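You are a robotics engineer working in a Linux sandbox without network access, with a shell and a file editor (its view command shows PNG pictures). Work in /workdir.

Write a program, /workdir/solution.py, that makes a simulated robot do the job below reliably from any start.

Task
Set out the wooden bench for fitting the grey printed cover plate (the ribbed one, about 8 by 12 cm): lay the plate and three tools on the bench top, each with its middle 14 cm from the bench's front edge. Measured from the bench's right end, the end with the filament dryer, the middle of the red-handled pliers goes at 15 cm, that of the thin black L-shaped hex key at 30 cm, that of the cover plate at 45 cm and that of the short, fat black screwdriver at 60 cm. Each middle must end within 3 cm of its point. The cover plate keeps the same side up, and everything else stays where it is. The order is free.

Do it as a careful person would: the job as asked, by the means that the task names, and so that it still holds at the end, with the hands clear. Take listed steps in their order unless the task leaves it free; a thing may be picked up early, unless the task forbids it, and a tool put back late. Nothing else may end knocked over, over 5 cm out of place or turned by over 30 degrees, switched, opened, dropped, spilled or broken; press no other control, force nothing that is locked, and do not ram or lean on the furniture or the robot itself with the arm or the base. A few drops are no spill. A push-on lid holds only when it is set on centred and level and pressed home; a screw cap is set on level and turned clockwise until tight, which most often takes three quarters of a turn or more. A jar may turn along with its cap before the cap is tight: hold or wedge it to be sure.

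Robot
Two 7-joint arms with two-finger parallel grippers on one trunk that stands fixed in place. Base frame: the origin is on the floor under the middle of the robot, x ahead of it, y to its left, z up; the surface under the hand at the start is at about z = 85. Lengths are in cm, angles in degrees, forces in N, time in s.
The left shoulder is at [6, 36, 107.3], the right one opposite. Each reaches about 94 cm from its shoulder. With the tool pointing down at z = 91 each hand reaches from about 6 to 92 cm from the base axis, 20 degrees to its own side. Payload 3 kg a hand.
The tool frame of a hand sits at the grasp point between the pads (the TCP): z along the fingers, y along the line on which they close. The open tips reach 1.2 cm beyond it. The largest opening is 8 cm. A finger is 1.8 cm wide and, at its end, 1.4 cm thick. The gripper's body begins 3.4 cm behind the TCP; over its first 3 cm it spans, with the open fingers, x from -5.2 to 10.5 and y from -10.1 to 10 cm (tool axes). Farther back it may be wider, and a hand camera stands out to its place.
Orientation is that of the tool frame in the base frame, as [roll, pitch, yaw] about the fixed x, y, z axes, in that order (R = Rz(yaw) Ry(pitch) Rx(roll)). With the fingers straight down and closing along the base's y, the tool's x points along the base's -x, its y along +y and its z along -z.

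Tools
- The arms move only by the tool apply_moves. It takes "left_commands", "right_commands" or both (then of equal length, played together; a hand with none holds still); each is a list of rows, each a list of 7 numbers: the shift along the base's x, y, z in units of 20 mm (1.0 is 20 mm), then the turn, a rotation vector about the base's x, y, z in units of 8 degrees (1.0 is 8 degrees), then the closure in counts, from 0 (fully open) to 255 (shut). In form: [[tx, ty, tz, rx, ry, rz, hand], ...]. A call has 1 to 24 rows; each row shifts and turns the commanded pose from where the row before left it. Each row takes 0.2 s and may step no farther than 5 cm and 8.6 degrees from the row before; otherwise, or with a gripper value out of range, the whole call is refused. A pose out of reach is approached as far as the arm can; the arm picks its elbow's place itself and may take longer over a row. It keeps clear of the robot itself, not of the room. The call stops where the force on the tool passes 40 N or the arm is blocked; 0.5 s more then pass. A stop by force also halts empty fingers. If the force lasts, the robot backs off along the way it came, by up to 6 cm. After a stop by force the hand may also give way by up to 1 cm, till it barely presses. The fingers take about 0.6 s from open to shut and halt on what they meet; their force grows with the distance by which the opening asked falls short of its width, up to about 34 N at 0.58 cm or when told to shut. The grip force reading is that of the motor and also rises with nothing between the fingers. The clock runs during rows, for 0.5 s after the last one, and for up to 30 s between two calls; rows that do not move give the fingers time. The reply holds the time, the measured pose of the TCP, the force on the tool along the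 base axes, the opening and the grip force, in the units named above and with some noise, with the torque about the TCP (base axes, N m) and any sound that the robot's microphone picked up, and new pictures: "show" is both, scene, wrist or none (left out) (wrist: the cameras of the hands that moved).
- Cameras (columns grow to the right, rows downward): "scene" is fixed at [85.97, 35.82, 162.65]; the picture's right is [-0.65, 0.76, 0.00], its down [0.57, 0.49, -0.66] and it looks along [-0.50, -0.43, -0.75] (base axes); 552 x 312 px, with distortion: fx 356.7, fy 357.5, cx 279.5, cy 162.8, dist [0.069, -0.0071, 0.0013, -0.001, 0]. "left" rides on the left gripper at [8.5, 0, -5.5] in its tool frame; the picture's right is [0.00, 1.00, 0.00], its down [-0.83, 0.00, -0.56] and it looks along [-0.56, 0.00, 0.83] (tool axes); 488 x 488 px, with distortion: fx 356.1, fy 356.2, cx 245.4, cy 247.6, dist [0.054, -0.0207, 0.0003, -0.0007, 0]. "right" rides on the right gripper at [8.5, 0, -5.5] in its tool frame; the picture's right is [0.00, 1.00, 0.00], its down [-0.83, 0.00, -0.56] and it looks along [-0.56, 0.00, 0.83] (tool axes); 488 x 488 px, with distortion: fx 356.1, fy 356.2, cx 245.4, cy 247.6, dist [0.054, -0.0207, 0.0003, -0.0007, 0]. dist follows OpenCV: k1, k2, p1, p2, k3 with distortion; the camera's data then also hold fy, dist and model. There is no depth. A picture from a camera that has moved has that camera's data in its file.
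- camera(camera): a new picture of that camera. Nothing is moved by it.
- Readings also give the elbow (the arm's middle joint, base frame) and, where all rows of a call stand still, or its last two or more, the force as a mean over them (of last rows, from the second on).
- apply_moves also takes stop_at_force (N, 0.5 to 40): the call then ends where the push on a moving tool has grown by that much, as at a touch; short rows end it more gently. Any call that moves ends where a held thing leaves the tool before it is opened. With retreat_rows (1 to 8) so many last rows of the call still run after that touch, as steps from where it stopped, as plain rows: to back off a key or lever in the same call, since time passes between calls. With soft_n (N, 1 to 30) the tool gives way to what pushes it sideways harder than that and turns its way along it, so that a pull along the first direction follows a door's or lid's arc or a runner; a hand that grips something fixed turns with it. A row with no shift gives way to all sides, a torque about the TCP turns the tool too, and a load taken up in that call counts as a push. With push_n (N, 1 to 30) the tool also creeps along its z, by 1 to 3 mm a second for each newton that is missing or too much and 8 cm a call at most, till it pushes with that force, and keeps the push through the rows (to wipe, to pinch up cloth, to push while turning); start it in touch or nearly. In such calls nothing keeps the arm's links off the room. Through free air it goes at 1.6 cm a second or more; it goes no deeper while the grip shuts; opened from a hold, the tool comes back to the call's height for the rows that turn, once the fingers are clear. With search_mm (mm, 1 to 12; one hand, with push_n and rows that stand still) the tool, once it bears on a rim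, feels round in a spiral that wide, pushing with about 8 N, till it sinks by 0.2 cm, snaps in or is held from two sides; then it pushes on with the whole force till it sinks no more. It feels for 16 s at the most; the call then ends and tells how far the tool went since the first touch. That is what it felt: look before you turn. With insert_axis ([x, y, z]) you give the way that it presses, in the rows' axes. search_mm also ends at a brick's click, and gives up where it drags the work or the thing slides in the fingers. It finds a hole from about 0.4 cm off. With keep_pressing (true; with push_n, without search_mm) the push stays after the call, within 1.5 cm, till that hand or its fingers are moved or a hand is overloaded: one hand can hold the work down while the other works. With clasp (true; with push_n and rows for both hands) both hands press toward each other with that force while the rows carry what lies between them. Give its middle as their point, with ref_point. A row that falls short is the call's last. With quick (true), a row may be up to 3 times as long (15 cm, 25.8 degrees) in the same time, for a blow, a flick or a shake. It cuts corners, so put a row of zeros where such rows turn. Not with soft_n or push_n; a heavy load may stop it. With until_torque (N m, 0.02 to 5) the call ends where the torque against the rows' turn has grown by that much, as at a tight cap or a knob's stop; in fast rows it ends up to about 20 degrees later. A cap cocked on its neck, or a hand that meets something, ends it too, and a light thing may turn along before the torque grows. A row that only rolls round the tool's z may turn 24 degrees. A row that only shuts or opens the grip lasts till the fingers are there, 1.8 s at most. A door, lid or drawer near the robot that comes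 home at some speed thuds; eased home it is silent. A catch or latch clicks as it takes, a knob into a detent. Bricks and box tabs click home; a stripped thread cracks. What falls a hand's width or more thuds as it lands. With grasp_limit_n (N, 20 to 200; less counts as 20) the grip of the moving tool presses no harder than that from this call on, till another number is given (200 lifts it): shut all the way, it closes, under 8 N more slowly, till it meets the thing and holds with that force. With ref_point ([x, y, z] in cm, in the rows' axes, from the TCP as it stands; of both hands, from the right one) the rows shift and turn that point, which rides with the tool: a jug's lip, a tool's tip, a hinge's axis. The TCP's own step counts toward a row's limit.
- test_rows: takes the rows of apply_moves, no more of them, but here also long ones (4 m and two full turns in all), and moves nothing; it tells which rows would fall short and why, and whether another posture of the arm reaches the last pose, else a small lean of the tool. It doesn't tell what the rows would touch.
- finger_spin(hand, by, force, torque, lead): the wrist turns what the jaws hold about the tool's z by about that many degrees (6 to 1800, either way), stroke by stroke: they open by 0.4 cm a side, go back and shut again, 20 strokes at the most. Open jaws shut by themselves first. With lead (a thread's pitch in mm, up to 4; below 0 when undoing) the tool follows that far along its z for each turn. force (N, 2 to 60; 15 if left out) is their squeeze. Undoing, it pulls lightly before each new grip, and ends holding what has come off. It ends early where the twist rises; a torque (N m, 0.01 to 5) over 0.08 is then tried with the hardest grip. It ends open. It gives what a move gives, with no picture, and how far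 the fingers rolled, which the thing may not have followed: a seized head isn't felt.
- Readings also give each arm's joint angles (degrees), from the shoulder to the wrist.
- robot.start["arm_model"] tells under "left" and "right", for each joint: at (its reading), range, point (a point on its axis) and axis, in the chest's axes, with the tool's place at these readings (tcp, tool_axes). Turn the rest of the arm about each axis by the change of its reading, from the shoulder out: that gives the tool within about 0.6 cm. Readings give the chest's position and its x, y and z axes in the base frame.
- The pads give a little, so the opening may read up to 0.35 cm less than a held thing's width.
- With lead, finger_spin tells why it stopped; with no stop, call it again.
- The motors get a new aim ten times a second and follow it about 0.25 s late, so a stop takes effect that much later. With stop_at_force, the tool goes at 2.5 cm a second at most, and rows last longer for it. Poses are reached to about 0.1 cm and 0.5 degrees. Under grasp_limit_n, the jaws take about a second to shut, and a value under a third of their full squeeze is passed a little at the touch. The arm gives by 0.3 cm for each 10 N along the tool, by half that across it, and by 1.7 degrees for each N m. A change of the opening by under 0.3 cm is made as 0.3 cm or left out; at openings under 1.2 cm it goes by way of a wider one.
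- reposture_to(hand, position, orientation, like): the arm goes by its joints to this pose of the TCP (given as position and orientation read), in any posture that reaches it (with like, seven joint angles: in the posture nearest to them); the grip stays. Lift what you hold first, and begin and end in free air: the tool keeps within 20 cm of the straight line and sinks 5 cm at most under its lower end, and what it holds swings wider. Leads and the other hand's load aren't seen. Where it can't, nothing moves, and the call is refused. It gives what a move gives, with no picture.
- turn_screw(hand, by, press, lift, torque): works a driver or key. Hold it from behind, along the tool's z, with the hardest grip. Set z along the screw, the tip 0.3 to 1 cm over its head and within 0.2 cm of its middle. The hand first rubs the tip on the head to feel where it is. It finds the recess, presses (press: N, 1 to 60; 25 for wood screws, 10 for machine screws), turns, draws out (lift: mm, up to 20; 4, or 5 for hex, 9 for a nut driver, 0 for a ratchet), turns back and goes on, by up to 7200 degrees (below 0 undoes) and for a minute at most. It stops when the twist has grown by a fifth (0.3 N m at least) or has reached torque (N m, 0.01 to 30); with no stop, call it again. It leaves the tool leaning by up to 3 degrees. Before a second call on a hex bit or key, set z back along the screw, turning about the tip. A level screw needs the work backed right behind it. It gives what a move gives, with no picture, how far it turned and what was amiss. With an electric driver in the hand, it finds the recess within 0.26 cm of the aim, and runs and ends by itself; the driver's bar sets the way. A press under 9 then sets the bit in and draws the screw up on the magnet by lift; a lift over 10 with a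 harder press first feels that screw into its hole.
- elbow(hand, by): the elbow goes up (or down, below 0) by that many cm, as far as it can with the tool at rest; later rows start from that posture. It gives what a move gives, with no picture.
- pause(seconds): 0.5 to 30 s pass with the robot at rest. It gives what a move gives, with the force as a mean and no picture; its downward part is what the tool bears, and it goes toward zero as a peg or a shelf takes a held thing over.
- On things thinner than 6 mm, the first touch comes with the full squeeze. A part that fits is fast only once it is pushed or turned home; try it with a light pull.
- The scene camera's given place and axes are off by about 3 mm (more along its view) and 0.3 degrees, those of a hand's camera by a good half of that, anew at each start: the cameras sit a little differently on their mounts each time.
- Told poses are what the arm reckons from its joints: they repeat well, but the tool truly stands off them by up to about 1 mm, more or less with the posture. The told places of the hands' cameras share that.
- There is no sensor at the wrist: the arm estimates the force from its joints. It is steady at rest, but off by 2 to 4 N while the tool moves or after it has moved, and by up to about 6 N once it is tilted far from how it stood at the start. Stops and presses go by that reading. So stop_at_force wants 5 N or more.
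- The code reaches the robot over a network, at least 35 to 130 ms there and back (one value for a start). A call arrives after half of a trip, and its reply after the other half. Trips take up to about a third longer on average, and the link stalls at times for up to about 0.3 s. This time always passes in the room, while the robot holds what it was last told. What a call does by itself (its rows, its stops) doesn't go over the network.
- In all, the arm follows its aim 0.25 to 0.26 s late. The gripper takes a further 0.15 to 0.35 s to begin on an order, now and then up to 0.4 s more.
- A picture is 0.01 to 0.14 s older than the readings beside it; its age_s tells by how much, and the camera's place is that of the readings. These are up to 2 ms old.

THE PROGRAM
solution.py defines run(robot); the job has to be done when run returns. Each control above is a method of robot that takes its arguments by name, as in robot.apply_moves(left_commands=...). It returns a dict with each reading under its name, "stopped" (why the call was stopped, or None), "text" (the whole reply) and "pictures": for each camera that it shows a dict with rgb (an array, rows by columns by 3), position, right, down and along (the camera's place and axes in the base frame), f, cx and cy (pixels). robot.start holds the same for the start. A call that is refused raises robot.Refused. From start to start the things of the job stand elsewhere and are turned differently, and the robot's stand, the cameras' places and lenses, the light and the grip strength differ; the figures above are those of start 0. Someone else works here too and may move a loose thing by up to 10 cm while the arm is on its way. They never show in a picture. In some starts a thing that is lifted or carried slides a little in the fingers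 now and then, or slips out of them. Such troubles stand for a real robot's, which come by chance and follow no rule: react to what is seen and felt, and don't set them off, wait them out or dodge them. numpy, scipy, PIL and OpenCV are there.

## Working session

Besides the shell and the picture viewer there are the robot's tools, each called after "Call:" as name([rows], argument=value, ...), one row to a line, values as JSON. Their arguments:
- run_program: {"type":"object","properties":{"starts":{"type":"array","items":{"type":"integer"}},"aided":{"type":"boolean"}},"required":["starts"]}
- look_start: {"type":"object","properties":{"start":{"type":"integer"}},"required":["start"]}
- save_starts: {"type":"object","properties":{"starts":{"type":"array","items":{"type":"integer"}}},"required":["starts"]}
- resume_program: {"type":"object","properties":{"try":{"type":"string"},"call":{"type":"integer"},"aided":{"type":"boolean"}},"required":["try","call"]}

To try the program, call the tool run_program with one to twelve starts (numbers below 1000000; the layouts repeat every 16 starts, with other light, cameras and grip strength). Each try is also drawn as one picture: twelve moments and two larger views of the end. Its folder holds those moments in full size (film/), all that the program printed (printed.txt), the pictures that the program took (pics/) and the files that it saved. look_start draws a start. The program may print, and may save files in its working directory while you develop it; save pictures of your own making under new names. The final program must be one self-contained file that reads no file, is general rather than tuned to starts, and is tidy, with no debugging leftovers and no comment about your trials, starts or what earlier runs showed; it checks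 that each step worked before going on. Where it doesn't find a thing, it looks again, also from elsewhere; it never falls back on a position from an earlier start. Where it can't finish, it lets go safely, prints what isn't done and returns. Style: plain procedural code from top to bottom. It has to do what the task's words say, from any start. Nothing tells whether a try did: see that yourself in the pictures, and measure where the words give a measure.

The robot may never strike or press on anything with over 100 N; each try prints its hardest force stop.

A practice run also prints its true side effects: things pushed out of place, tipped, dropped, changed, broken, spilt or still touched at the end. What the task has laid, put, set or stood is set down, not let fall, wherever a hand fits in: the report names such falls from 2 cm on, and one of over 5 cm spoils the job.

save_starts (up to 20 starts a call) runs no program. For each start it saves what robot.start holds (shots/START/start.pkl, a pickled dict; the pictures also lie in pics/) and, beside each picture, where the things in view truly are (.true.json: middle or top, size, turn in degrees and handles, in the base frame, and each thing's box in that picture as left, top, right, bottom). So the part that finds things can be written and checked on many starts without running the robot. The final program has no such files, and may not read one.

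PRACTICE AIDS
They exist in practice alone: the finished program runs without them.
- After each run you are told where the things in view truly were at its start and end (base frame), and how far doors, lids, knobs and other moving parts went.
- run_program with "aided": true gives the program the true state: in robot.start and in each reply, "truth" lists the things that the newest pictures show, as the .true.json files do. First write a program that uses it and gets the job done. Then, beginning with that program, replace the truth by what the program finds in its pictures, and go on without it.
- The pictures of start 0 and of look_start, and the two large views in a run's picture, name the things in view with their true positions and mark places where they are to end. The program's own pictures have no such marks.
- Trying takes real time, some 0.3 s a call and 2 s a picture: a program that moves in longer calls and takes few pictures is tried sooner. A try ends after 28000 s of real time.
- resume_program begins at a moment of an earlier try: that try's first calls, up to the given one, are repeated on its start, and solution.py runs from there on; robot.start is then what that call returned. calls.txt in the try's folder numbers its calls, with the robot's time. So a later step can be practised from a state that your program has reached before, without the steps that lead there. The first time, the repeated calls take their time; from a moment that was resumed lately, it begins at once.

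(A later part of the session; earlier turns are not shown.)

Call:
run_program(starts=[51,55,1005])

```text
start 51: the program ran to its end; ended at 263 s after 157 calls; force stops 0; side effects: none; picture: runs/020_start51/film.png
truly, at the start (base frame, cm): pliers middle [83.9, -25.6, 85.8], turned -82.0 degrees; finishing bench top top [78.0, 41.0, 85.0], turned -90.0 degrees; grey printed cover plate middle [85.8, -9.1, 86.0], turned 0.0 degrees; stubby screwdriver middle [75.1, 17.9, 86.6], turned -90.0 degrees; hex key middle [72.2, 32.9, 85.2], turned 0.0 degrees; orange enclosure left door middle [29.1, -87.6, 114.6], turned to 105.0 degrees (shut 0.0, open 130.0); brass insert of the green block middle [81.5, 20.0, 86.6], slid to 0.0 (shut 0.0, open 0.6); green printed block middle [81.5, 20.0, 85.7], turned -90.0 degrees; brass insert of the grey block middle [82.5, 12.0, 86.6], slid to 0.0 (shut 0.0, open 0.6)
truly, at the end (base frame, cm): pliers middle [63.2, -34.0, 85.8], turned -81.0 degrees; finishing bench top top [78.0, 41.0, 85.0], turned -90.0 degrees; grey printed cover plate middle [63.9, -4.2, 86.0], turned 0.0 degrees; stubby screwdriver middle [64.0, 10.9, 86.6], turned -90.0 degrees; hex key middle [64.0, -18.9, 85.2], turned -3.0 degrees; heater lead middle [101.9, 14.5, 106.5]; brass insert of the green block middle [81.5, 20.0, 86.6], slid to 0.0 (shut 0.0, open 0.6); insert press handle middle [102.2, 22.5, 104.9], slid to -0.0 (shut 0.0, open 6.0); green printed block middle [81.5, 20.0, 85.7], turned -90.0 degrees; brass insert of the grey block middle [82.5, 12.0, 86.6], slid to 0.0 (shut 0.0, open 0.6); brass insert of the white block middle [82.0, 28.0, 86.6], slid to 0.0 (shut 0.0, open 0.6); grey printed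 block middle [82.5, 12.0, 85.7], turned -90.0 degrees; dryer dial middle [89.4, -25.0, 88.7], turned to -35.0 degrees (shut -35.0, open 35.0); white printed block middle [82.0, 28.0, 85.7], turned -90.0 degrees; orange desiccant cartridge middle [82.0, -41.0, 86.5], turned -30.0 degrees; dryer start key middle [89.6, -40.0, 88.8], slid to -0.0 (shut 0.0, open 0.3)
truly, parts that move: orange enclosure left door turns from 0 (shut) to 130 (open) degrees: 105 at the start, 105 to 105 on the way, 105 at the end; brass insert of the green block slides from 0 (shut) to 6 (open) mm: 0 at the start, 0 to 0 on the way, 0 at the end; brass insert of the grey block slides from 0 (shut) to 6 (open) mm: 0 at the start, 0 to 0 on the way, 0 at the end; dryer dial turns from -35 (shut) to 35 (open) degrees: -35 at the start, -35 to -35 on the way, -35 at the end; dryer start key slides from 0 (shut) to 3 (open) mm: -0 at the start, -0 to -0 on the way, -0 at the end; insert press handle slides from 0 (shut) to 60 (open) mm: -0 at the start, -0 to -0 on the way, -0 at the end; brass insert of the white block slides from 0 (shut) to 6 (open) mm: 0 at the start, 0 to 0 on the way, 0 at the end; dryer lid turns from 0 (shut) to 100 (open) degrees: -0 at the start, -0 to -0 on the way, -0 at the end
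Attempt 2 at the hex key: the grip missed.
Done: pliers, last seen 0.2 cm from the goal.
Done: hex key, last seen 0.2 cm from the goal.
Done: screwdriver, last seen 0.3 cm from the goal.
Done: cover plate, last seen 0.4 cm from the goal.

start 55: the program ran to its end; ended at 230 s after 135 calls; force stops 0; side effects: none; picture: runs/020_start55/film.png
truly, at the start (base frame, cm): pliers middle [79.3, -31.3, 85.8], turned -82.0 degrees; finishing bench top top [73.0, 36.0, 85.0], turned -90.0 degrees; grey printed cover plate middle [71.7, -15.4, 86.0], turned 0.0 degrees; stubby screwdriver middle [67.8, 13.6, 86.6], turned -90.0 degrees; hex key middle [58.0, 22.8, 85.2], turned 0.0 degrees; brass insert of the green block middle [76.5, 15.0, 86.6], slid to 0.0 (shut 0.0, open 0.6); green printed block middle [76.5, 15.0, 85.7], turned -90.0 degrees; brass insert of the white block middle [77.0, 23.0, 86.6], slid to 0.0 (shut 0.0, open 0.6); white printed block middle [77.0, 23.0, 85.7], turned -90.0 degrees; brass insert of the grey block middle [77.5, 7.0, 86.6], slid to 0.0 (shut 0.0, open 0.6); grey printed block middle [77.5, 7.0, 85.7], turned -90.0 degrees; support scrap middle [74.5, 37.3, 86.0], turned -97.0 degrees; yellow scrap tray middle [77.5, 36.5, 87.0], turned 0.0 degrees; support scrap middle [77.5, 36.5, 86.0], turned -88.0 degrees; sanding block middle [79.0, -4.0, 86.5], turned -5.0 degrees; support scrap middle [80.5, 35.7, 86.0], turned -79.0 degrees
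truly, at the end (base frame, cm): pliers middle [58.3, -39.6, 85.8], turned -81.0 degrees; finishing bench top top [73.0, 36.0, 85.0], turned -90.0 degrees; grey printed cover plate middle [58.9, -9.3, 86.0], turned 0.0 degrees; stubby screwdriver middle [59.2, 5.5, 86.6], turned -90.0 degrees; hex key middle [59.1, -24.5, 85.2], turned -1.0 degrees; heater lead middle [96.9, 9.5, 106.5]; brass insert of the green block middle [76.5, 15.0, 86.6], slid to 0.0 (shut 0.0, open 0.6); insert press handle middle [97.2, 17.4, 104.9], slid to -0.0 (shut 0.0, open 6.0); green printed block middle [76.5, 15.0, 85.7], turned -90.0 degrees; brass insert of the grey block middle [77.5, 7.0, 86.6], slid to 0.0 (shut 0.0, open 0.6); brass insert of the white block middle [77.0, 23.0, 86.6], slid to 0.0 (shut 0.0, open 0.6); grey printed block middle [77.5, 7.0, 85.7], turned -90.0 degrees; dryer dial middle [84.4, -30.0, 88.7], turned to -35.0 degrees (shut -35.0, open 35.0); white printed block middle [77.0, 23.0, 85.7], turned -90.0 degrees; orange desiccant cartridge middle [77.0, -46.0, 86.5], turned -30.0 degrees; dryer start key middle [84.6, -45.0, 88.8], slid to -0.0 (shut 0.0, open 0.3)
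truly, parts that move: brass insert of the green block slides from 0 (shut) to 6 (open) mm: 0 at the start, 0 to 0 on the way, 0 at the end; brass insert of the white block slides from 0 (shut) to 6 (open) mm: 0 at the start, 0 to 0 on the way, 0 at the end; brass insert of the grey block slides from 0 (shut) to 6 (open) mm: 0 at the start, 0 to 0 on the way, 0 at the end; insert press handle slides from 0 (shut) to 60 (open) mm: -0 at the start, -0 to -0 on the way, -0 at the end; dryer dial turns from -35 (shut) to 35 (open) degrees: -35 at the start, -35 to -35 on the way, -35 at the end; dryer start key slides from 0 (shut) to 3 (open) mm: -0 at the start, -0 to -0 on the way, -0 at the end; dryer lid turns from 0 (shut) to 100 (open) degrees: -0 at the start, -0 to -0 on the way, -0 at the end; insert press switch turns from -35 (shut) to 35 (open) degrees: -35 at the start, -35 to -35 on the way, -35 at the end
Done: pliers, last seen 0.4 cm from the goal.
Done: hex key, last seen 0.4 cm from the goal.
Done: screwdriver, last seen 0.2 cm from the goal.
Done: cover plate, last seen 0.3 cm from the goal.

start 1005: the program ran to its end; ended at 292 s after 170 calls; force stops 0; side effects: none; picture: runs/020_start1005/film.png
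truly, at the start (base frame, cm): pliers middle [76.8, -30.2, 85.8], turned -82.0 degrees; finishing bench top top [73.0, 36.0, 85.0], turned -90.0 degrees; grey printed cover plate middle [72.9, -15.7, 86.0], turned 0.0 degrees; stubby screwdriver middle [66.0, 10.7, 86.6], turned -90.0 degrees; hex key middle [63.3, 26.5, 85.2], turned 0.0 degrees; orange enclosure left door middle [24.1, -92.6, 114.6], turned to 105.0 degrees (shut 0.0, open 130.0); brass insert of the green block middle [76.5, 15.0, 86.6], slid to 0.0 (shut 0.0, open 0.6); green printed block middle [76.5, 15.0, 85.7], turned -90.0 degrees; brass insert of the white block middle [77.0, 23.0, 86.6], slid to 0.0 (shut 0.0, open 0.6); white printed block middle [77.0, 23.0, 85.7], turned -90.0 degrees; brass insert of the grey block middle [77.5, 7.0, 86.6], slid to 0.0 (shut 0.0, open 0.6); grey printed block middle [77.5, 7.0, 85.7], turned -90.0 degrees; support scrap middle [74.5, 37.3, 86.0], turned -97.0 degrees; yellow scrap tray middle [77.5, 36.5, 87.0], turned 0.0 degrees; support scrap middle [77.5, 36.5, 86.0], turned -88.0 degrees; sanding block middle [79.0, -4.0, 86.5], turned -5.0 degrees
truly, at the end (base frame, cm): pliers middle [58.0, -38.9, 85.8], turned -79.0 degrees; finishing bench top top [73.0, 36.0, 85.0], turned -90.0 degrees; grey printed cover plate middle [58.9, -8.9, 86.0], turned 0.0 degrees; stubby screwdriver middle [58.8, 6.2, 86.6], turned -90.0 degrees; hex key middle [58.9, -23.8, 85.2], turned 0.0 degrees; brass insert of the green block middle [76.5, 15.0, 86.6], slid to 0.0 (shut 0.0, open 0.6); heater lead middle [96.9, 9.5, 106.5]; green printed block middle [76.5, 15.0, 85.7], turned -90.0 degrees; insert press handle middle [97.2, 17.4, 104.9], slid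 to -0.0 (shut 0.0, open 6.0); brass insert of the grey block middle [77.5, 7.0, 86.6], slid to 0.0 (shut 0.0, open 0.6); brass insert of the white block middle [77.0, 23.0, 86.6], slid to 0.0 (shut 0.0, open 0.6); grey printed block middle [77.5, 7.0, 85.7], turned -90.0 degrees; white printed block middle [77.0, 23.0, 85.7], turned -90.0 degrees; dryer dial middle [84.4, -30.1, 88.7], turned to -35.0 degrees (shut -35.0, open 35.0); orange desiccant cartridge middle [77.0, -46.0, 86.5], turned -30.0 degrees; dryer start key middle [84.6, -45.1, 88.8], slid to -0.0 (shut 0.0, open 0.3)
truly, parts that move: orange enclosure left door turns from 0 (shut) to 130 (open) degrees: 105 at the start, 105 to 105 on the way, 105 at the end; brass insert of the green block slides from 0 (shut) to 6 (open) mm: 0 at the start, 0 to 0 on the way, 0 at the end; brass insert of the white block slides from 0 (shut) to 6 (open) mm: 0 at the start, 0 to 0 on the way, 0 at the end; brass insert of the grey block slides from 0 (shut) to 6 (open) mm: 0 at the start, 0 to 0 on the way, 0 at the end; dryer dial turns from -35 (shut) to 35 (open) degrees: -35 at the start, -35 to -35 on the way, -35 at the end; insert press handle slides from 0 (shut) to 60 (open) mm: -0 at the start, -0 to -0 on the way, -0 at the end; dryer start key slides from 0 (shut) to 3 (open) mm: -0 at the start, -0 to -0 on the way, -0 at the end; dryer lid turns from 0 (shut) to 100 (open) degrees: -0 at the start, -0 to -0 on the way, -0 at the end
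No longer in the same place: pliers.
Attempt 1 at the pliers: the approach was broken off.
Done: pliers, last seen 0.3 cm from the goal.
Done: hex key, last seen 0.2 cm from the goal.
Done: screwdriver, last seen 0.2 cm from the goal.
Done: cover plate, last seen 0.2 cm from the goal.
```

```bash
cd /workdir; ls; ls dev; ls runs | tail -20; cat dev/build.sh; wc -l dev/*.py
```

```text
dev
dev_v1
feat0.py
geo.py
lib_exp.py
meas.py
meas2.py
mont.py
mp.py
pics
runs
shots
showp.py
sm.py
solution.py
start0
tab.py
tr.py
viz
a_head.py
b_shapes.py
build.sh
c_see.py
d_move.py
ds.py
e_plan.py
f_work.py
g_run.py
rv.py
t_55.py
t_all.py
t_back.py
t_cal.py
t_cal2.py
t_close.py
t_cork.py
t_cork2.py
t_cork3.py
t_hook.py
t_k.py
t_maps.py
t_model.py
t_overlay.py
t_plan.py
t_runs.py
t_wood.py
z_debug.py
z_force.py
014_start37
014_start44
015_start48
015_start49
015_start50
015_start51
015_start52
015_start53
015_start54
015_start55
015_start56
015_start57
015_start58
015_start59
017_start55
018_start55
019_start55
020_start1005
020_start51
020_start55
#!/bin/bash
cd /workdir/dev
cat a_head.py b_shapes.py c_see.py d_move.py e_plan.py f_work.py g_run.py > /workdir/solution.py
for f in "$@"; do cat $f >> /workdir/solution.py; done
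python -m pyflakes /workdir/solution.py 2>/dev/null; python -c "import ast;ast.parse(open('/workdir/solution.py').read())"; wc -l /workdir/solution.py
   48 dev/a_head.py
   65 dev/b_shapes.py
  235 dev/c_see.py
  114 dev/d_move.py
   25 dev/ds.py
  171 dev/e_plan.py
  140 dev/f_work.py
   95 dev/g_run.py
   25 dev/rv.py
   29 dev/t_55.py
   14 dev/t_all.py
   12 dev/t_back.py
   33 dev/t_cal.py
   13 dev/t_cal2.py
   16 dev/t_close.py
   12 dev/t_cork.py
   17 dev/t_cork2.py
   17 dev/t_cork3.py
   11 dev/t_hook.py
    7 dev/t_k.py
   12 dev/t_maps.py
   31 dev/t_model.py
   10 dev/t_overlay.py
   48 dev/t_plan.py
   31 dev/t_runs.py
    9 dev/t_wood.py
   39 dev/z_debug.py
    6 dev/z_force.py
 1285 total
```

```bash
cd /workdir; cat runs/020_start51/log.txt | head -120
```

```text
  [find_bench] {'origin': array([ 49.925, -48.825,  85.   ]), 'yaw': np.float64(-1.7763568394002505e-13)} back 40.5
  [match] #3 h45 cover plate [35.74, 39.48, 0.42, 0.0] fit 0.88 shown 0.62
  [match] #4 h45 hex key [31.6, 8.15, 150.68, 0.0] fit 0.63 shown 1.00
  [survey] t11.1 n2 {'hex key': [21.93, 81.61, 0.39, 0.0], 'screwdriver': [24.85, 66.68, 269.14, 0.0], 'cover plate': [35.85, 39.9, 0.39, 0.0], 'pliers': [34.63, 23.41, 279.23, 0.26]}
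  [match] #5 h26 pliers [34.7, 23.55, 279.29, 0.46] fit 0.98 shown 1.00
  [best_grip] right pliers None 
  [best_hook] right wide hook spot [0.21, 2.93, 1.8] yaw 81 lean 28 open 8.0 clear 2.25 room 1.8
  [match] #6 h11 pliers [34.55, 23.44, 279.98, 0.1] fit 0.95 shown 0.95
  [match] #7 h7 pliers [34.62, 23.43, 280.59, 0.55] fit 0.85 shown 0.86
  [shift] t26.2 right by [0.84, -0.03, -2.04] -> [37.37, 23.8, 3.78] gap 8.02 F [-0.3, 2.1, 1.1] 
  [shift] t27.8 right by [0.1, -0.05, -1.98] -> [37.52, 23.73, 1.78] gap 8.02 F [-0.1, 1.6, 0.3] 
  [best_route] [[-10.05, 0.0]] overlap 0.00
  [shift] t32.3 right by [-10.05, 0.0, 0.0] -> [27.51, 23.7, 1.82] gap 8.02 F [2.4, 1.4, 1.8] 
  [shift] t33.0 right by [0.5, 0.0, 0.0] -> [27.95, 23.78, 1.75] gap 8.02 F [0.0, 1.8, -0.9] 
  [work_on] ==== right pliers: None
  [match] #8 h45 hex key [31.46, 8.14, 151.51, 0.0] fit 0.63 shown 1.00
  [match] #9 h45 cover plate [35.92, 39.25, 0.65, 0.0] fit 0.86 shown 0.62
  [survey] t42.0 n2 {'pliers': [24.68, 23.06, 280.38, 0.14], 'cover plate': [35.73, 39.87, -0.08, 0.0], 'hex key': [22.17, 81.58, 0.32, 0.0], 'screwdriver': [25.05, 66.64, 269.41, 0.0]}
  [match] #10 h26 pliers [24.92, 23.18, 281.13, 0.41] fit 0.98 shown 1.00
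  [best_grip] right pliers handles spot [0.6, 0.0, 1.4] yaw -180 lean 0 open 7.2 clear 10.60 room 5.1
  [best_route] [[-10.92, -8.18]] overlap 0.00
  [match] #11 h15 pliers [24.77, 23.03, 279.47, 0.44] fit 0.97 shown 1.00
  [match] #12 h11 pliers [24.74, 23.05, 279.55, 0.72] fit 0.94 shown 1.00
  [shift] t58.4 right by [-0.14, 0.05, -2.12] -> [24.78, 22.51, 3.31] gap 7.18 F [-1.1, 1.0, -0.1] 
  [shift] t59.9 right by [0.06, -0.04, -1.91] -> [24.84, 22.46, 1.48] gap 7.18 F [0.1, 1.8, -0.1] 
  [shift] t61.6 right by [0, 0, 0] -> [24.84, 22.47, 1.5] gap 4.79 F [0.0, 1.5, 0.1] 
  [best_route] [[-10.74, -8.05]] overlap 0.00
  [shift] t62.6 right by [0.0, 0.0, 1.5] -> [24.84, 22.48, 2.99] gap 4.79 F [-1.4, 0.2, -3.7] 
  [shift] t64.7 right by [-10.74, -8.05, 0.0] -> [14.13, 14.37, 2.97] gap 4.79 F [-0.5, 1.7, -1.8] 
  [work_on] ==== right pliers: None
  [shift] t66.0 right by [0.0, 0.0, -1.49] -> [14.18, 14.34, 1.5] gap 4.79 F [-1.3, 2.1, -1.1] 
  [shift] t67.0 right by [0, 0, 0] -> [14.19, 14.34, 1.51] gap 6.38 F [-1.1, 2.0, 0.4] 
  [match] #14 h45 cover plate [36.08, 39.25, 0.59, 0.0] fit 0.87 shown 0.62
  [survey] t77.9 n2 {'pliers': [13.86, 14.96, 279.61, 0.02], 'cover plate': [35.73, 39.95, 0.19, 0.0], 'hex key': [22.22, 81.65, 0.44, 0.0], 'screwdriver': [25.15, 66.66, 269.22, 0.0]}
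  [match] #15 h26 hex key [22.14, 81.89, 0.24, 0.0] fit 0.96 shown 1.00
  [best_grip] left hex key long leg at 1.0 spot [1.0, -1.55, 1.22] yaw -0 lean 0 open 3.0 clear 4.75 room 12.1
  [best_route] [[-8.14, 0.0], [-8.14, -45.89]] overlap 0.00
  [match] #16 h15 hex key [22.33, 81.86, 0.58, 0.0] fit 0.98 shown 1.00
  [match] #17 h11 hex key [22.28, 81.87, 0.68, 0.0] fit 0.96 shown 0.75
  [shift] t90.7 left by [-0.02, -0.03, -2.03] -> [23.33, 80.29, 3.17] gap 2.96 F [-0.1, 0.1, -1.3] 
  [shift] t92.0 left by [0.01, 0.04, -1.35] -> [23.32, 80.3, 1.81] gap 2.96 F [0.7, 0.0, -1.5] 
  [shift] t94.8 left by [0.02, 0.03, -1.39] -> [23.29, 80.28, 1.22] gap 2.96 F [-0.5, 1.9, -1.5] stopped in row 11 (left hand): the force on the tool changed by as much as was asked; the 
  [shift] t95.5 left by [0.0, 0.0, 0.05] -> [23.3, 80.28, 1.22] gap 2.96 F [-0.6, 1.8, -1.3] 
  [shift] t96.7 left by [0, 0, 0] -> [23.3, 80.29, 1.21] gap 0.49 F [0.4, 1.2, -1.2] 
  [best_route] [[-8.33, 0.0], [-8.33, -45.86]] overlap 0.00
  [shift] t98.5 left by [0.0, 0.0, 1.5] -> [23.25, 80.34, 2.6] gap 0.49 F [0.6, 2.0, -2.2] 
  [shift] t100.0 left by [-8.33, 0.0, 0.0] -> [14.9, 80.32, 2.65] gap 0.49 F [1.0, 0.0, -1.5] 
  [shift] t105.2 left by [0.0, -45.86, 0.0] -> [14.88, 34.61, 2.67] gap 0.49 F [-0.5, 0.4, -1.2] 
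  [work_on] ==== left hex key: None
  [shift] t105.6 left by [0.0, 0.0, -1.45] -> [14.86, 34.58, 2.55] gap 0.0 F [0.4, 0.8, -0.9] stopped in row 1 (left hand): the held thing left the tool; the commanded pose is now the 
  [shift] t107.3 left by [0.02, 0.03, -1.33] -> [14.89, 34.59, 1.67] gap 0.0 F [0.0, 1.0, 0.2] stopped in row 4 (left hand): the force on the tool changed by as much as was asked; the c
  [shift] t108.7 left by [-0.01, 0.02, -0.45] -> [14.89, 34.59, 1.67] gap 0.0 F [-0.2, 1.5, 0.6] stopped in row 2 (left hand): the force on the tool changed by as much as was asked; the c
  [shift] t109.8 left by [0, 0, 0] -> [14.89, 34.58, 1.68] gap 1.6 F [0.0, 1.2, 0.6] 
  [match] #18 h45 hex key [38.96, 73.69, 270.81, 180.0] fit 0.65 shown 1.00
  [match] #18 h45 cover plate [35.75, 39.84, -0.4, 0.0] fit 0.90 shown 0.62
  [survey] t121.1 n2 {'screwdriver': [24.88, 66.88, 268.41, 0.0], 'cover plate': [36.01, 40.21, 0.4, 0.0], 'pliers': [13.94, 15.16, 279.91, 0.16], 'hex key': [13.54, 37.35, 3.85, 0.0]}
  [match] #20 h26 hex key [13.63, 37.17, 3.42, 0.0] fit 0.97 shown 1.00
  [best_grip] right hex key long leg at 1.0 spot [1.0, -1.55, 1.22] yaw -0 lean 0 open 3.0 clear 9.00 room 20.5
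  [best_route] [[0.37, -7.17]] overlap 0.00
  [match] #21 h15 hex key [13.6, 37.18, 3.39, 0.0] fit 0.97 shown 1.00
  [match] #22 h11 hex key [13.36, 37.51, 3.25, 0.0] fit 0.96 shown 0.75
  [shift] t134.9 right by [-0.05, -0.02, -2.07] -> [14.68, 35.76, 3.13] gap 3.0 F [-0.9, -0.5, 1.1] 
  [shift] t136.3 right by [0.01, -0.06, -1.31] -> [14.63, 35.69, 1.85] gap 3.0 F [1.0, 0.3, 0.7] 
  [shift] t138.9 right by [0.06, 0.01, -1.43] -> [14.63, 35.67, 1.25] gap 3.0 F [-1.1, 2.7, 0.4] stopped in row 10 (right hand): the force on the tool changed by as much as was asked; the
  [shift] t139.7 right by [0.0, 0.0, 0.05] -> [14.63, 35.66, 1.25] gap 3.0 F [-1.1, 2.7, 0.7] 
  [shift] t140.8 right by [0, 0, 0] -> [14.64, 35.66, 1.25] gap 0.0 F [-1.0, 2.6, 0.5] 
  [work_on] ==== right hex key: the grip missed
  [match] #24 h45 cover plate [35.88, 39.62, 0.42, 0.0] fit 0.88 shown 0.62
  [survey] t151.8 n2 {'pliers': [13.85, 15.03, 279.32, -0.13], 'hex key': [10.68, 42.23, 356.43, 0.0], 'cover plate': [35.79, 39.87, 0.31, 0.0], 'screwdriver': [24.99, 66.83, 268.95, 0.0]}
  [match] #25 h26 hex key [10.72, 42.29, 356.67, 0.0] fit 0.97 shown 1.00
  [best_grip] right hex key long leg at 0.0 spot [0.0, -1.55, 1.22] yaw -360 lean 0 open 3.0 clear 10.25 room 24.6
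  [best_route] [[3.28, -12.29]] overlap 0.00
  [match] #26 h15 hex key [10.74, 42.3, 356.88, 0.0] fit 0.93 shown 1.00
  [match] #27 h11 hex key [10.9, 42.3, 356.93, 0.0] fit 0.95 shown 0.75
  [shift] t166.3 right by [-0.03, -0.05, -2.1] -> [10.62, 40.75, 3.23] gap 3.04 F [-0.4, 0.9, 0.2] 
  [shift] t167.6 right by [0.03, 0.0, -1.41] -> [10.63, 40.69, 1.79] gap 3.04 F [-2.0, 0.3, 1.4] 
  [shift] t170.3 right by [0.02, 0.06, -1.37] -> [10.64, 40.74, 1.23] gap 3.04 F [-0.2, 2.6, 1.6] stopped in row 11 (right hand): the force on the tool changed by as much as was asked; the
  [shift] t171.1 right by [0.0, 0.0, 0.05] -> [10.65, 40.73, 1.23] gap 3.04 F [-0.7, 2.6, 1.7] 
  [shift] t172.2 right by [0, 0, 0] -> [10.66, 40.73, 1.23] gap 0.49 F [-0.4, 1.7, 1.9] 
  [best_route] [[3.26, -12.3]] overlap 0.00
  [shift] t173.2 right by [0.0, 0.0, 1.5] -> [10.65, 40.67, 2.8] gap 0.49 F [0.8, 1.9, 0.9] 
  [shift] t175.2 right by [3.26, -12.3, 0.0] -> [13.92, 28.35, 2.78] gap 0.49 F [0.1, 1.9, -0.1] 
  [work_on] ==== right hex key: None
  [shift] t176.5 right by [0.0, 0.0, -1.55] -> [13.97, 28.4, 1.22] gap 0.49 F [-0.4, 2.0, 1.2] 
  [shift] t177.5 right by [0, 0, 0] -> [13.96, 28.39, 1.22] gap 2.09 F [-0.7, 2.0, 0.3] 
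  [match] #29 h45 hex key [39.3, 73.77, 270.6, 180.0] fit 0.68 shown 1.00
  [match] #29 h45 cover plate [36.16, 39.23, 0.9, 0.0] fit 0.86 shown 0.62
  [survey] t187.5 n2 {'pliers': [13.79, 14.97, 279.56, 0.12], 'hex key': [13.88, 30.12, 357.09, 0.0], 'cover plate': [35.67, 39.89, 0.74, 0.0], 'screwdriver': [25.1, 66.65, 268.72, 0.0]}
  [match] #30 h26 screwdriver [25.16, 66.87, 269.34, 0.0] fit 0.98 shown 1.00
  [best_grip] left screwdriver handle at -2.5 spot [-2.5, 0.0, 1.7] yaw -360 lean 0 open 5.2 clear 1.00 room 5.2
  [best_route] [[-11.16, -6.87]] overlap 0.00
  [match] #31 h15 screwdriver [25.1, 66.89, 268.92, 0.0] fit 0.96 shown 1.00
  [match] #32 h11 screwdriver [25.07, 66.9, 268.52, 0.0] fit 0.96 shown 1.00
  [shift] t202.6 left by [0.03, 0.03, -1.97] -> [25.12, 69.4, 3.7] gap 5.21 F [1.3, 1.1, -1.1] 
  [shift] t204.3 left by [0.01, -0.0, -2.0] -> [25.14, 69.39, 1.72] gap 5.21 F [-0.3, 0.8, -0.9] 
  [shift] t206.2 left by [0, 0, 0] -> [25.14, 69.4, 1.73] gap 3.5 F [-0.7, 0.9, -1.4] 
  [best_route] [[-11.07, -6.9]] overlap 0.00
  [shift] t207.2 left by [0.0, 0.0, 1.5] -> [25.12, 69.39, 3.24] gap 3.5 F [0.5, 0.3, -1.5] 
  [shift] t209.2 left by [-11.07, -6.9, 0.0] -> [14.05, 62.45, 3.28] gap 3.5 F [1.1, 0.8, -2.4] 
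  [work_on] ==== left screwdriver: None
  [shift] t210.5 left by [0.0, 0.0, -1.56] -> [14.08, 62.46, 1.72] gap 3.5 F [-1.2, 0.6, -0.8] 
  [shift] t211.8 left by [0, 0, 0] -> [14.08, 62.46, 1.72] gap 5.09 F [-0.7, 0.4, -1.0] 
  [match] #33 h45 hex key [38.77, 73.58, 271.08, 180.0] fit 0.63 shown 1.00
  [match] #33 h45 cover plate [35.69, 39.81, 1.06, 0.0] fit 0.87 shown 0.62
  [survey] t222.8 n2 {'screwdriver': [13.84, 59.89, 269.66, 0.0], 'cover plate': [35.9, 40.05, 0.44, 0.0], 'pliers': [13.98, 15.01, 279.7, 0.25], 'hex key': [14.01, 30.2, 356.55, 0.0]}
  [match] #35 h26 cover plate [35.91, 40.04, 0.04, 0.0] fit 1.00 shown 1.00
  [best_press] right cover plate press on the cover plate at 15, 0 spot [0.0, 0.0, 3.41] yaw -0 lean 15 open 3.8
  [best_route] [[-21.91, 0.0], [-21.91, 4.96]] overlap 0.00
  [match] #36 h14 cover plate [35.76, 40.01, -0.19, 0.0] fit 0.96 shown 1.00
  [match] #37 h10 cover plate [35.79, 39.98, 0.05, 0.0] fit 0.94 shown 0.75
  [shift] t237.1 right by [-0.04, -0.08, -1.48] -> [35.78, 39.98, 4.07] gap 3.84 F [-0.8, 2.8, -0.9] 
  [shift] t240.0 right by [-0.02, 0.04, -1.46] -> [35.83, 39.99, 3.42] gap 3.84 F [0.4, 0.7, 0.0] stopped in row 12 (right hand): the force on the tool changed by as much as was asked; the
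  [match] #38 h6 cover plate [35.91, 39.96, 0.21, 0.0] fit 0.86 shown 0.25
  [shift] t240.9 right by [0.0, 0.0, -0.25] -> [35.79, 39.96, 3.41] gap 3.84 F [-1.2, -0.2, 3.5] 
  [shift] t250.3 right by [-21.91, 0.0, 0.0] -> [13.79, 40.0, 3.4] gap 3.84 F [-0.5, 0.1, 6.3] 
  [shift] t252.8 right by [0.15, 4.99, 0.0] -> [13.94, 44.88, 3.41] gap 3.84 F [-1.0, -0.8, 7.3] 
  [work_on] ==== right cover plate: None
  [match] #40 h45 hex key [39.15, 73.66, 273.07, 180.0] fit 0.68 shown 1.00
  [survey] t262.8 n2 {'pliers': [13.82, 15.01, 279.43, -0.02], 'hex key': [13.88, 30.15, 356.72, 0.0], 'cover plate': [13.67, 44.79, -0.1, 0.0], 'screwdriver': [14.07, 59.69, 269.6, 0.0]}
real 296s
```

```bash
cd /workdir; bash dev/build.sh; awk 'length>100' solution.py; sed -n 1,350p solution.py
```

```text
868 /workdir/solution.py
"""Lay the cover plate and three tools in a row on the bench.

The program finds the bench's corner with a hand camera and then repeats one round until
everything lies in place: survey the bench, pick a thing that is off its point, look at it
closely and move it. Tools are carried; the plate is too wide for the jaws and is slid.

Lengths are in cm, angles in degrees. Places are in the bench frame: u from the front edge,
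v from the right end, h above the top. A thing's pose is [u, v, yaw, state], where state
is the angle by which the pliers stand open, or by which the hex key is rolled over.
"""
import cv2
import numpy as np
from scipy.optimize import minimize
from scipy.spatial.transform import Rotation

BENCH_HEIGHT = 85.0
GOALS = {"pliers": (14.0, 15.0), "hex key": (14.0, 30.0),      # in the order of work
         "screwdriver": (14.0, 60.0), "cover plate": (14.0, 45.0)}
AIM = 1.2               # a thing farther than this from its point is moved again
ALLOWED = 3.0           # the distance that the task allows
MAX_ATTEMPTS = 10       # for each thing

CELL = 0.25             # size of a cell in maps of the bench top
MAP_U = np.arange(-2.0, 54.0, CELL)
MAP_V = np.arange(-2.0, 116.0, CELL)
FAIR_MATCH = 0.65       # least match between a shape and a picture that counts as found
SURE_MATCH = 0.84       # below this, the thing is looked for from more places
CORK_HEIGHT = 3.0       # the sanding block shows only by its speckled top
CONSOLE_HEIGHT = 7.0    # of the dryer's console
DIAL_LENGTH = 1.8       # how far the controls stand out of the console

SHOULDERS = {"left": np.array([6.0, 36.0, 107.3]), "right": np.array([6.0, -36.0, 107.3])}
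WRIST_REACH = 80.4      # from shoulder to wrist, arm stretched
WRIST = np.array([0.0, 0.0, -21.0])         # these three in tool axes
CAMERA = np.array([8.5, 0.0, -5.5])
HAND_CORNERS = np.array([(x, side * y, z) for side in (1, -1) for x, y, z in (
    (2.3, 10.1, -3.4), (-2.3, 10.1, -3.4), (-5.2, 1.8, -4.4), (11.0, 2.5, -4.6))])
FULLY_OPEN = 8.0
TOUCH_FORCE = 7.0
BUMP_FORCE = 14.0
CLEAR_HEIGHT = 16.0     # the hand moves freely above this

# Where a hand's camera surveys the bench from, and where a hand waits while the other works.
STATIONS = [("right", (9, 24, 45)), ("left", (9, 68, 45))]
SPARE_STATIONS = [("left", (9, 88, 45)), ("right", (7, 42, 42)),
                  ("right", (12, 20, 36)), ("left", (12, 60, 36))]
WAITING = {"right": (6, 15, 40), "left": (6, 82, 40)}


# ---------------------------------------------------------------- shapes of the things

def turned(points, angle):
    """Points (x, y, ...) turned about the vertical."""
    c, s = np.cos(np.radians(angle)), np.sin(np.radians(angle))
    points = np.array(points, float)
    points[..., :2] = points[..., :2] @ [[c, s], [-s, c]]
    return points


def prism(outline, low, high):
    return np.array([(x, y, h) for x, y in outline for h in (low, high)])


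def box(x0, x1, y0, y1, height):
    return prism([(x0, y0), (x1, y0), (x1, y1), (x0, y1)], 0.0, height)


def rod(rings, height, slope=0.0):
    """A round part that lies about along x, from rings (x, y, radius)."""
    angles = np.linspace(0, 2 * np.pi, 12, endpoint=False)
    return np.array([(x, y + r * np.cos(a), height + slope * x + r * np.sin(a))
                     for x, y, r in rings for a in angles])


PIVOT = np.array([4.8, 0.0, 0.0])
PLIERS_HALF = [
    ("grey", prism([(8.7, 0), (8.7, -0.45), (6.5, -1.15), (4.2, -1.0), (3.7, 0)], 0.4, 1.2)),
    ("grey", rod([(4.0, 0.55, 0.5), (1.5, 1.5, 0.5)], 0.8)),
    ("red", rod([(1.4, 1.55, 0.6), (0.7, 1.68, 0.75), (-1.5, 1.9, 0.66)], 0.8)),
    ("red", rod([(-1.5, 1.9, 0.66), (-5.0, 2.08, 0.64)], 0.8)),
    ("red", rod([(-5.0, 2.08, 0.64), (-8.6, 2.0, 0.5)], 0.8))]
SHAPES = {
    "cover plate": [("grey", box(-6, 6, -4, 4, 2.0))],
    "hex key": [("dark", box(-4.75, 4.7, -1.8, -1.35, 0.35)),
                ("dark", box(4.25, 4.7, -1.8, 1.8, 0.35))],
    "screwdriver": [("grey", rod([(0.5, 0, 0.27), (4.5, 0, 0.25)], 1.15, -0.1)),
                    ("black", rod([(-4.3, 0, 1.3), (-3.9, 0, 1.62), (-2.8, 0, 1.8),
                                   (0.5, 0, 1.33)], 1.15, -0.1))]}
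STATES = {"pliers": (0, 14, 28), "hex key": (0, 180), "screwdriver": (0,), "cover plate": (0,)}


def on_bench(points, pose):
    """Points of a thing's own frame in the bench frame."""
    points = turned(points, pose[2])
    points[..., :2] += pose[:2]
    return points


def on_pliers_half(points, side, spread):
    """Points of one half of the pliers, swung about the pivot; side is 1 or -1."""
    return (turned(points - PIVOT, -spread / 2) + PIVOT) * [1, side, 1]


def parts(name, pose):
    """The convex parts of a thing as (colour, corner points in the bench frame)."""
    if name == "pliers":
        shape = [(colour, on_pliers_half(points, side, pose[3]))
                 for colour, points in PLIERS_HALF for side in (1, -1)]
    else:
        side = np.cos(np.radians(pose[3]))
        shape = [(colour, points * [1, side, 1]) for colour, points in SHAPES[name]]
    return [(colour, on_bench(points, pose)) for colour, points in shape]


# ---------------------------------------------------------------- reading pictures

def ramp(value, zero, one):
    return np.clip((value - zero) / (one - zero), 0, 1).astype(np.float32)


def blurred(image, sigma):
    return cv2.GaussianBlur(np.float32(image), (0, 0), sigma)


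def disc(radius):
    return cv2.getStructuringElement(cv2.MORPH_ELLIPSE, (2 * int(round(radius)) + 1,) * 2)


def colour_maps(rgb, seen, fingers):
    """How surely each pixel has each colour, judged against the wood and the grey fingers."""
    smooth = blurred(rgb, 0.7) + 5
    warmth = np.log(smooth[..., 0] / smooth[..., 2])
    redness = np.log(smooth[..., 0] / smooth[..., 1])
    neutral = np.percentile(warmth[fingers & (smooth.max(2) < 245)], 25)
    brown = seen & (warmth > neutral + 0.35) & (np.abs(redness / 0.4 - warmth) < 0.55 * warmth)
    if brown.mean() < 0.02:
        brown = seen
    warmth = (warmth - neutral) / max(np.median(warmth[brown]) - neutral, 0.35)
    redness -= np.median(redness[brown])
    grey = ramp(warmth, 0.75, 0.5)
    red = ramp(redness, 0.2, 0.4)
    wood = (1 - grey) * (1 - red) * ramp(warmth, 1.8, 1.5) * ramp(redness, -0.3, -0.2) * seen
    level = smooth[..., 1] / np.median(smooth[brown, 1])
    shade = level * blurred(wood + 1e-4, 15) / blurred((wood + 1e-4) * level, 15)
    black = grey * ramp(shade, 1.25, 0.95) * ramp(level, 1.3, 1.0)
    dark = np.maximum(black, ramp(shade, 0.75, 0.5))
    black = np.maximum(black, (1 - red) * ramp(level, 0.44, 0.32))
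    wood *= 1 - dark
    cork = speckled(smooth[..., 1], shade, wood)
    return {"grey": grey, "red": red, "black": black, "dark": dark,
            "wood": wood * ~cork, "cork": cork}


def speckled(brightness, shade, wood):
    """Where something has the colour of the wood but not its streaky grain, as cork does."""
    inner = cv2.erode(np.uint8(wood > 0.5), disc(5)) > 0
    if not inner.any():
        return inner
    speckle = cv2.cornerMinEigenVal(blurred(np.sqrt(brightness), 0.9), 5)
    rough = inner & (speckle > 4 * np.median(speckle[inner]))
    share = blurred(rough, 4) / (blurred(inner, 4) + 0.05)
    patches = np.uint8((share > 0.6) & (blurred(shade, 2) > 0.85))
    return cv2.dilate(cv2.morphologyEx(patches, cv2.MORPH_OPEN, disc(9)), disc(2)) > 0


def make_view(picture, gap, bench):
    """A hand camera's picture, straightened and sorted into colours, in the bench frame."""
    lens = np.array([[picture["f"], 0, picture["cx"]],
                     [0, picture["fy"], picture["cy"]], [0, 0, 1]])
    distortion = np.array(picture["dist"], float)
    rgb = cv2.undistort(np.uint8(picture["rgb"]), lens, distortion)
    inside = cv2.undistort(np.ones(rgb.shape[:2], np.float32), lens, distortion) > 0.99
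    rows, columns = np.indices(inside.shape)
    fingers = (((rows - lens[1, 2]) / lens[1, 1] > 0.23)
               & (np.abs(columns - lens[0, 2]) / lens[0, 0] > (gap / 2 - 0.35) / 11))
    seen = cv2.erode(np.uint8(inside & ~fingers), disc(2)) > 0
    axes = turned([picture["right"], picture["down"], picture["along"]], -bench["yaw"])
    view = colour_maps(rgb, seen, inside & fingers)
    view["seen"] = np.float32(seen)
    view["eye"] = turned(np.array(picture["position"]) - bench["origin"], -bench["yaw"])
    view["projection"] = lens @ axes
    return view


def pixels(view, points):
    image = (points - view["eye"]) @ view["projection"].T
    return np.clip(image[..., :2] / np.maximum(image[..., 2:], 0.3), -9000, 9000)


def from_above(view, image, height, us=MAP_U, vs=MAP_V):
    """An image of the view, redrawn as a map of the level plane at that height."""
    u, v = np.meshgrid(us, vs, indexing="ij")
    at = np.float32(pixels(view, np.dstack([u, v, np.full_like(u, height)])))
    return cv2.remap(np.float32(image), at[..., 0], at[..., 1], cv2.INTER_LINEAR)


def fill(image, points, value):
    """Paint the convex hull of points (column, row)."""
    cv2.fillConvexPoly(image, cv2.convexHull(np.int32(np.round(points * 16))), value, shift=4)


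def silhouettes(name, pose, size, place):
    """A thing drawn as one mask for each of its colours; place maps points to pixels."""
    labels, colours = np.zeros(size, np.uint8), []
    for colour, points in parts(name, pose):
        if colour not in colours:
            colours.append(colour)
        fill(labels, place(points), colours.index(colour) + 1)
    return {colour: labels == i + 1 for i, colour in enumerate(colours)}


def in_picture(view, name, pose):
    return silhouettes(name, pose, view["seen"].shape, lambda points: pixels(view, points))


def grown(masks, radius):
    return cv2.dilate(np.uint8(sum(masks.values())), disc(radius)) > 0


def templates(name, yaw, state):
    """A thing from above, as weights on map cells for each colour and for the rim around it."""
    cells, fine = 2 * int(11 / CELL) + 1, CELL / 3
    masks = silhouettes(name, np.array([0, 0, yaw, state]), (3 * cells,) * 2,
                        lambda points: points[:, 1::-1] / fine + 3 * cells // 2)
    area = sum(mask.sum() for mask in masks.values()) / 9
    weights = {colour: cv2.resize(np.float32(mask), (cells,) * 2, interpolation=cv2.INTER_AREA)
               for colour, mask in masks.items()}
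    body = {colour: weight > 0.4 for colour, weight in weights.items()}
    rim = grown(body, 1.25 / CELL) & ~grown(body, 0.5 / CELL)
    return {"not wood": np.float32(rim / -rim.sum()),
            **{colour: weight / area for colour, weight in weights.items()}}


def rough_pose(view, name, vs, back):
    """The pose on a stretch of the bench at which a thing's outline fits best."""
    us = MAP_U[MAP_U < back + 8]
    shape = parts(name, np.zeros(4))
    height = max(points[:, 2].max() for _, points in shape) / 2
    images = {colour: cv2.dilate(view[colour], disc(1)) * view["seen"] for colour, _ in shape}
    images["not wood"] = view["seen"] - view["wood"]
    maps = {colour: from_above(view, image, height, us, vs) for colour, image in images.items()}
    possible = np.outer((us > 2) & (us < back), vs > 2)
    best, best_pose = -np.inf, None
    for state in STATES[name]:
        for yaw in range(0, 180 if name == "cover plate" else 360, 4 if name == "hex key" else 6):
            score = sum(cv2.filter2D(maps[colour], -1, weights, borderType=cv2.BORDER_CONSTANT)
                        for colour, weights in templates(name, yaw, state).items())
            i, j = np.unravel_index(np.where(possible, score, -1).argmax(), score.shape)
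            if score[i, j] > best:
                best, best_pose = score[i, j], np.array([us[i], vs[j], yaw, state], float)
    return best_pose


def fitted_pose(view, name, pose):
    """The pose near a given one at which the thing best covers its colours."""
    votes = {colour: (2 * view[colour] - 1) * view["seen"] for colour, _ in parts(name, pose)}
    steps = np.diag([0.5, 0.5, 5.0, 6.0])[:4 if name == "pliers" else 3]

    def misfit(change):
        masks = in_picture(view, name, pose + change @ steps)
        return -sum(votes[colour][mask].sum() for colour, mask in masks.items())

    simplex = np.vstack([np.zeros(len(steps)), np.eye(len(steps))])
    for size in (1.0, -0.5):
        options = {"initial_simplex": size * simplex, "xatol": 0.05, "fatol": 5, "maxfev": 150}
        pose = pose + minimize(misfit, simplex[0], method="Nelder-Mead", options=options).x @ steps
    return pose


def match(view, name, pose):
    """From 0 to 1: how well a thing has its colours and wood around it; how much of it shows."""
    masks = in_picture(view, name, pose)
    seen = view["seen"] > 0
    pixels_per_cm = 350 / np.linalg.norm(view["eye"] - [pose[0], pose[1], 0])
    rim = grown(masks, 1.1 * pixels_per_cm) & ~grown(masks, 0.35 * pixels_per_cm) & seen
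    inside = np.concatenate([cv2.dilate(view[colour], disc(1))[mask & seen]
                             for colour, mask in masks.items()])
    if len(inside) < 50 or not rim.any():
        return 0.0, 0.0
    at = np.float32(pixels(view, np.vstack([points for _, points in parts(name, pose)])))
    shown = cv2.remap(view["seen"], at[:, :1], at[:, 1:], cv2.INTER_NEAREST).mean()
    return inside.mean() + view["wood"][rim].mean() - 1, shown


def locate(view, name, back, near=None):
    """How well a thing shows in a view, and its pose; near narrows the search."""
    middle, reach = (view["eye"][1], 42) if near is None else (near[1], 24)
    vs = MAP_V[np.abs(MAP_V - middle) < reach]
    pose = fitted_pose(view, name, rough_pose(view, name, vs, back))
    fit, shown = match(view, name, pose)
    return fit - 0.4 * (1 - shown), pose


def bench_corner(view):
    """The bench's front right corner and its yaw in the view's frame, or None."""
    us, vs = (np.arange(-45, 45, CELL) + view["eye"][axis] for axis in (0, 1))
    seen = from_above(view, view["seen"], 0, us, vs) > 0.99
    wood = np.uint8(seen & (from_above(view, view["wood"], 0, us, vs) > 0.5))
    wood = cv2.morphologyEx(cv2.morphologyEx(wood, cv2.MORPH_CLOSE, disc(2)),
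                            cv2.MORPH_OPEN, disc(4))
    count, labels, stats, _ = cv2.connectedComponentsWithStats(wood)
    if count < 2:
        return None
    top = labels == 1 + stats[1:, cv2.CC_STAT_AREA].argmax()
    front = [(us[i] - CELL / 2, vs[j]) for j, i in enumerate(top.argmax(0))
             if i > 6 and seen[i - 6, j]]
    end = [(us[i], vs[j] - CELL / 2) for i, j in enumerate(top.argmax(1))
           if j > 6 and seen[i, j - 6]]
    if not front or not end:
        return None
    fits = []
    for yaw in np.arange(-25, 25, 0.2):
        edges = turned(front, -yaw)[:, 0], turned(end, -yaw)[:, 1]
        corner = [np.median(edge) for edge in edges]
        lengths = [CELL * ramp(np.abs(edge - at), 0.8, 0).sum() for edge, at in zip(edges, corner)]
        fits.append((sum(lengths), min(lengths), yaw, corner))
    _, shorter, yaw, corner = max(fits)
    return (turned(corner + [0], yaw), yaw) if shorter > 12 else None


def back_line(view):
    """How far from the front edge the dryer's wide black console begins, or None."""
    us, vs = MAP_U[MAP_U > 5], MAP_V[MAP_V > 2]
    dark = np.uint8(from_above(view, view["dark"] * view["seen"], 0, us, vs) > 0.5)
    dark = cv2.morphologyEx(dark, cv2.MORPH_CLOSE, disc(3))
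    filled = cv2.boxFilter(np.float32(dark), -1, (int(18 / CELL), int(4 / CELL)), anchor=(0, 0),
                           borderType=cv2.BORDER_CONSTANT)
    rows = np.flatnonzero((filled > 0.85).any(1))
    return us[rows[0]] if len(rows) else None


def patches_over(area, cells):
    """Those map cells that belong to connected patches larger than that."""
    _, labels, stats, _ = cv2.connectedComponentsWithStats(np.uint8(cells))
    return (labels > 0) & (stats[labels, cv2.CC_STAT_AREA] * CELL ** 2 > area)


def clearance_map(views, name, pose):
    """For each cell of the bench top, the distance to anything but the named thing."""
    bare = taken = cork = np.zeros((len(MAP_U), len(MAP_V)), bool)
    for view in views:
        shown = view["seen"] * ~grown(in_picture(view, name, pose), 6)
        bare = bare | (from_above(view, shown * view["wood"], 0) > 0.5)
        taken = taken | (from_above(view, shown * (1 - view["wood"]), 0) > 0.5)
        cork = cork | patches_over(35, from_above(view, shown * view["cork"], CORK_HEIGHT) > 0.5)
    clutter = patches_over(3, taken & ~bare) | cork
    return cv2.distanceTransform(np.uint8(~clutter), cv2.DIST_L2, 5) * CELL


# ---------------------------------------------------------------- moving the hands
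```

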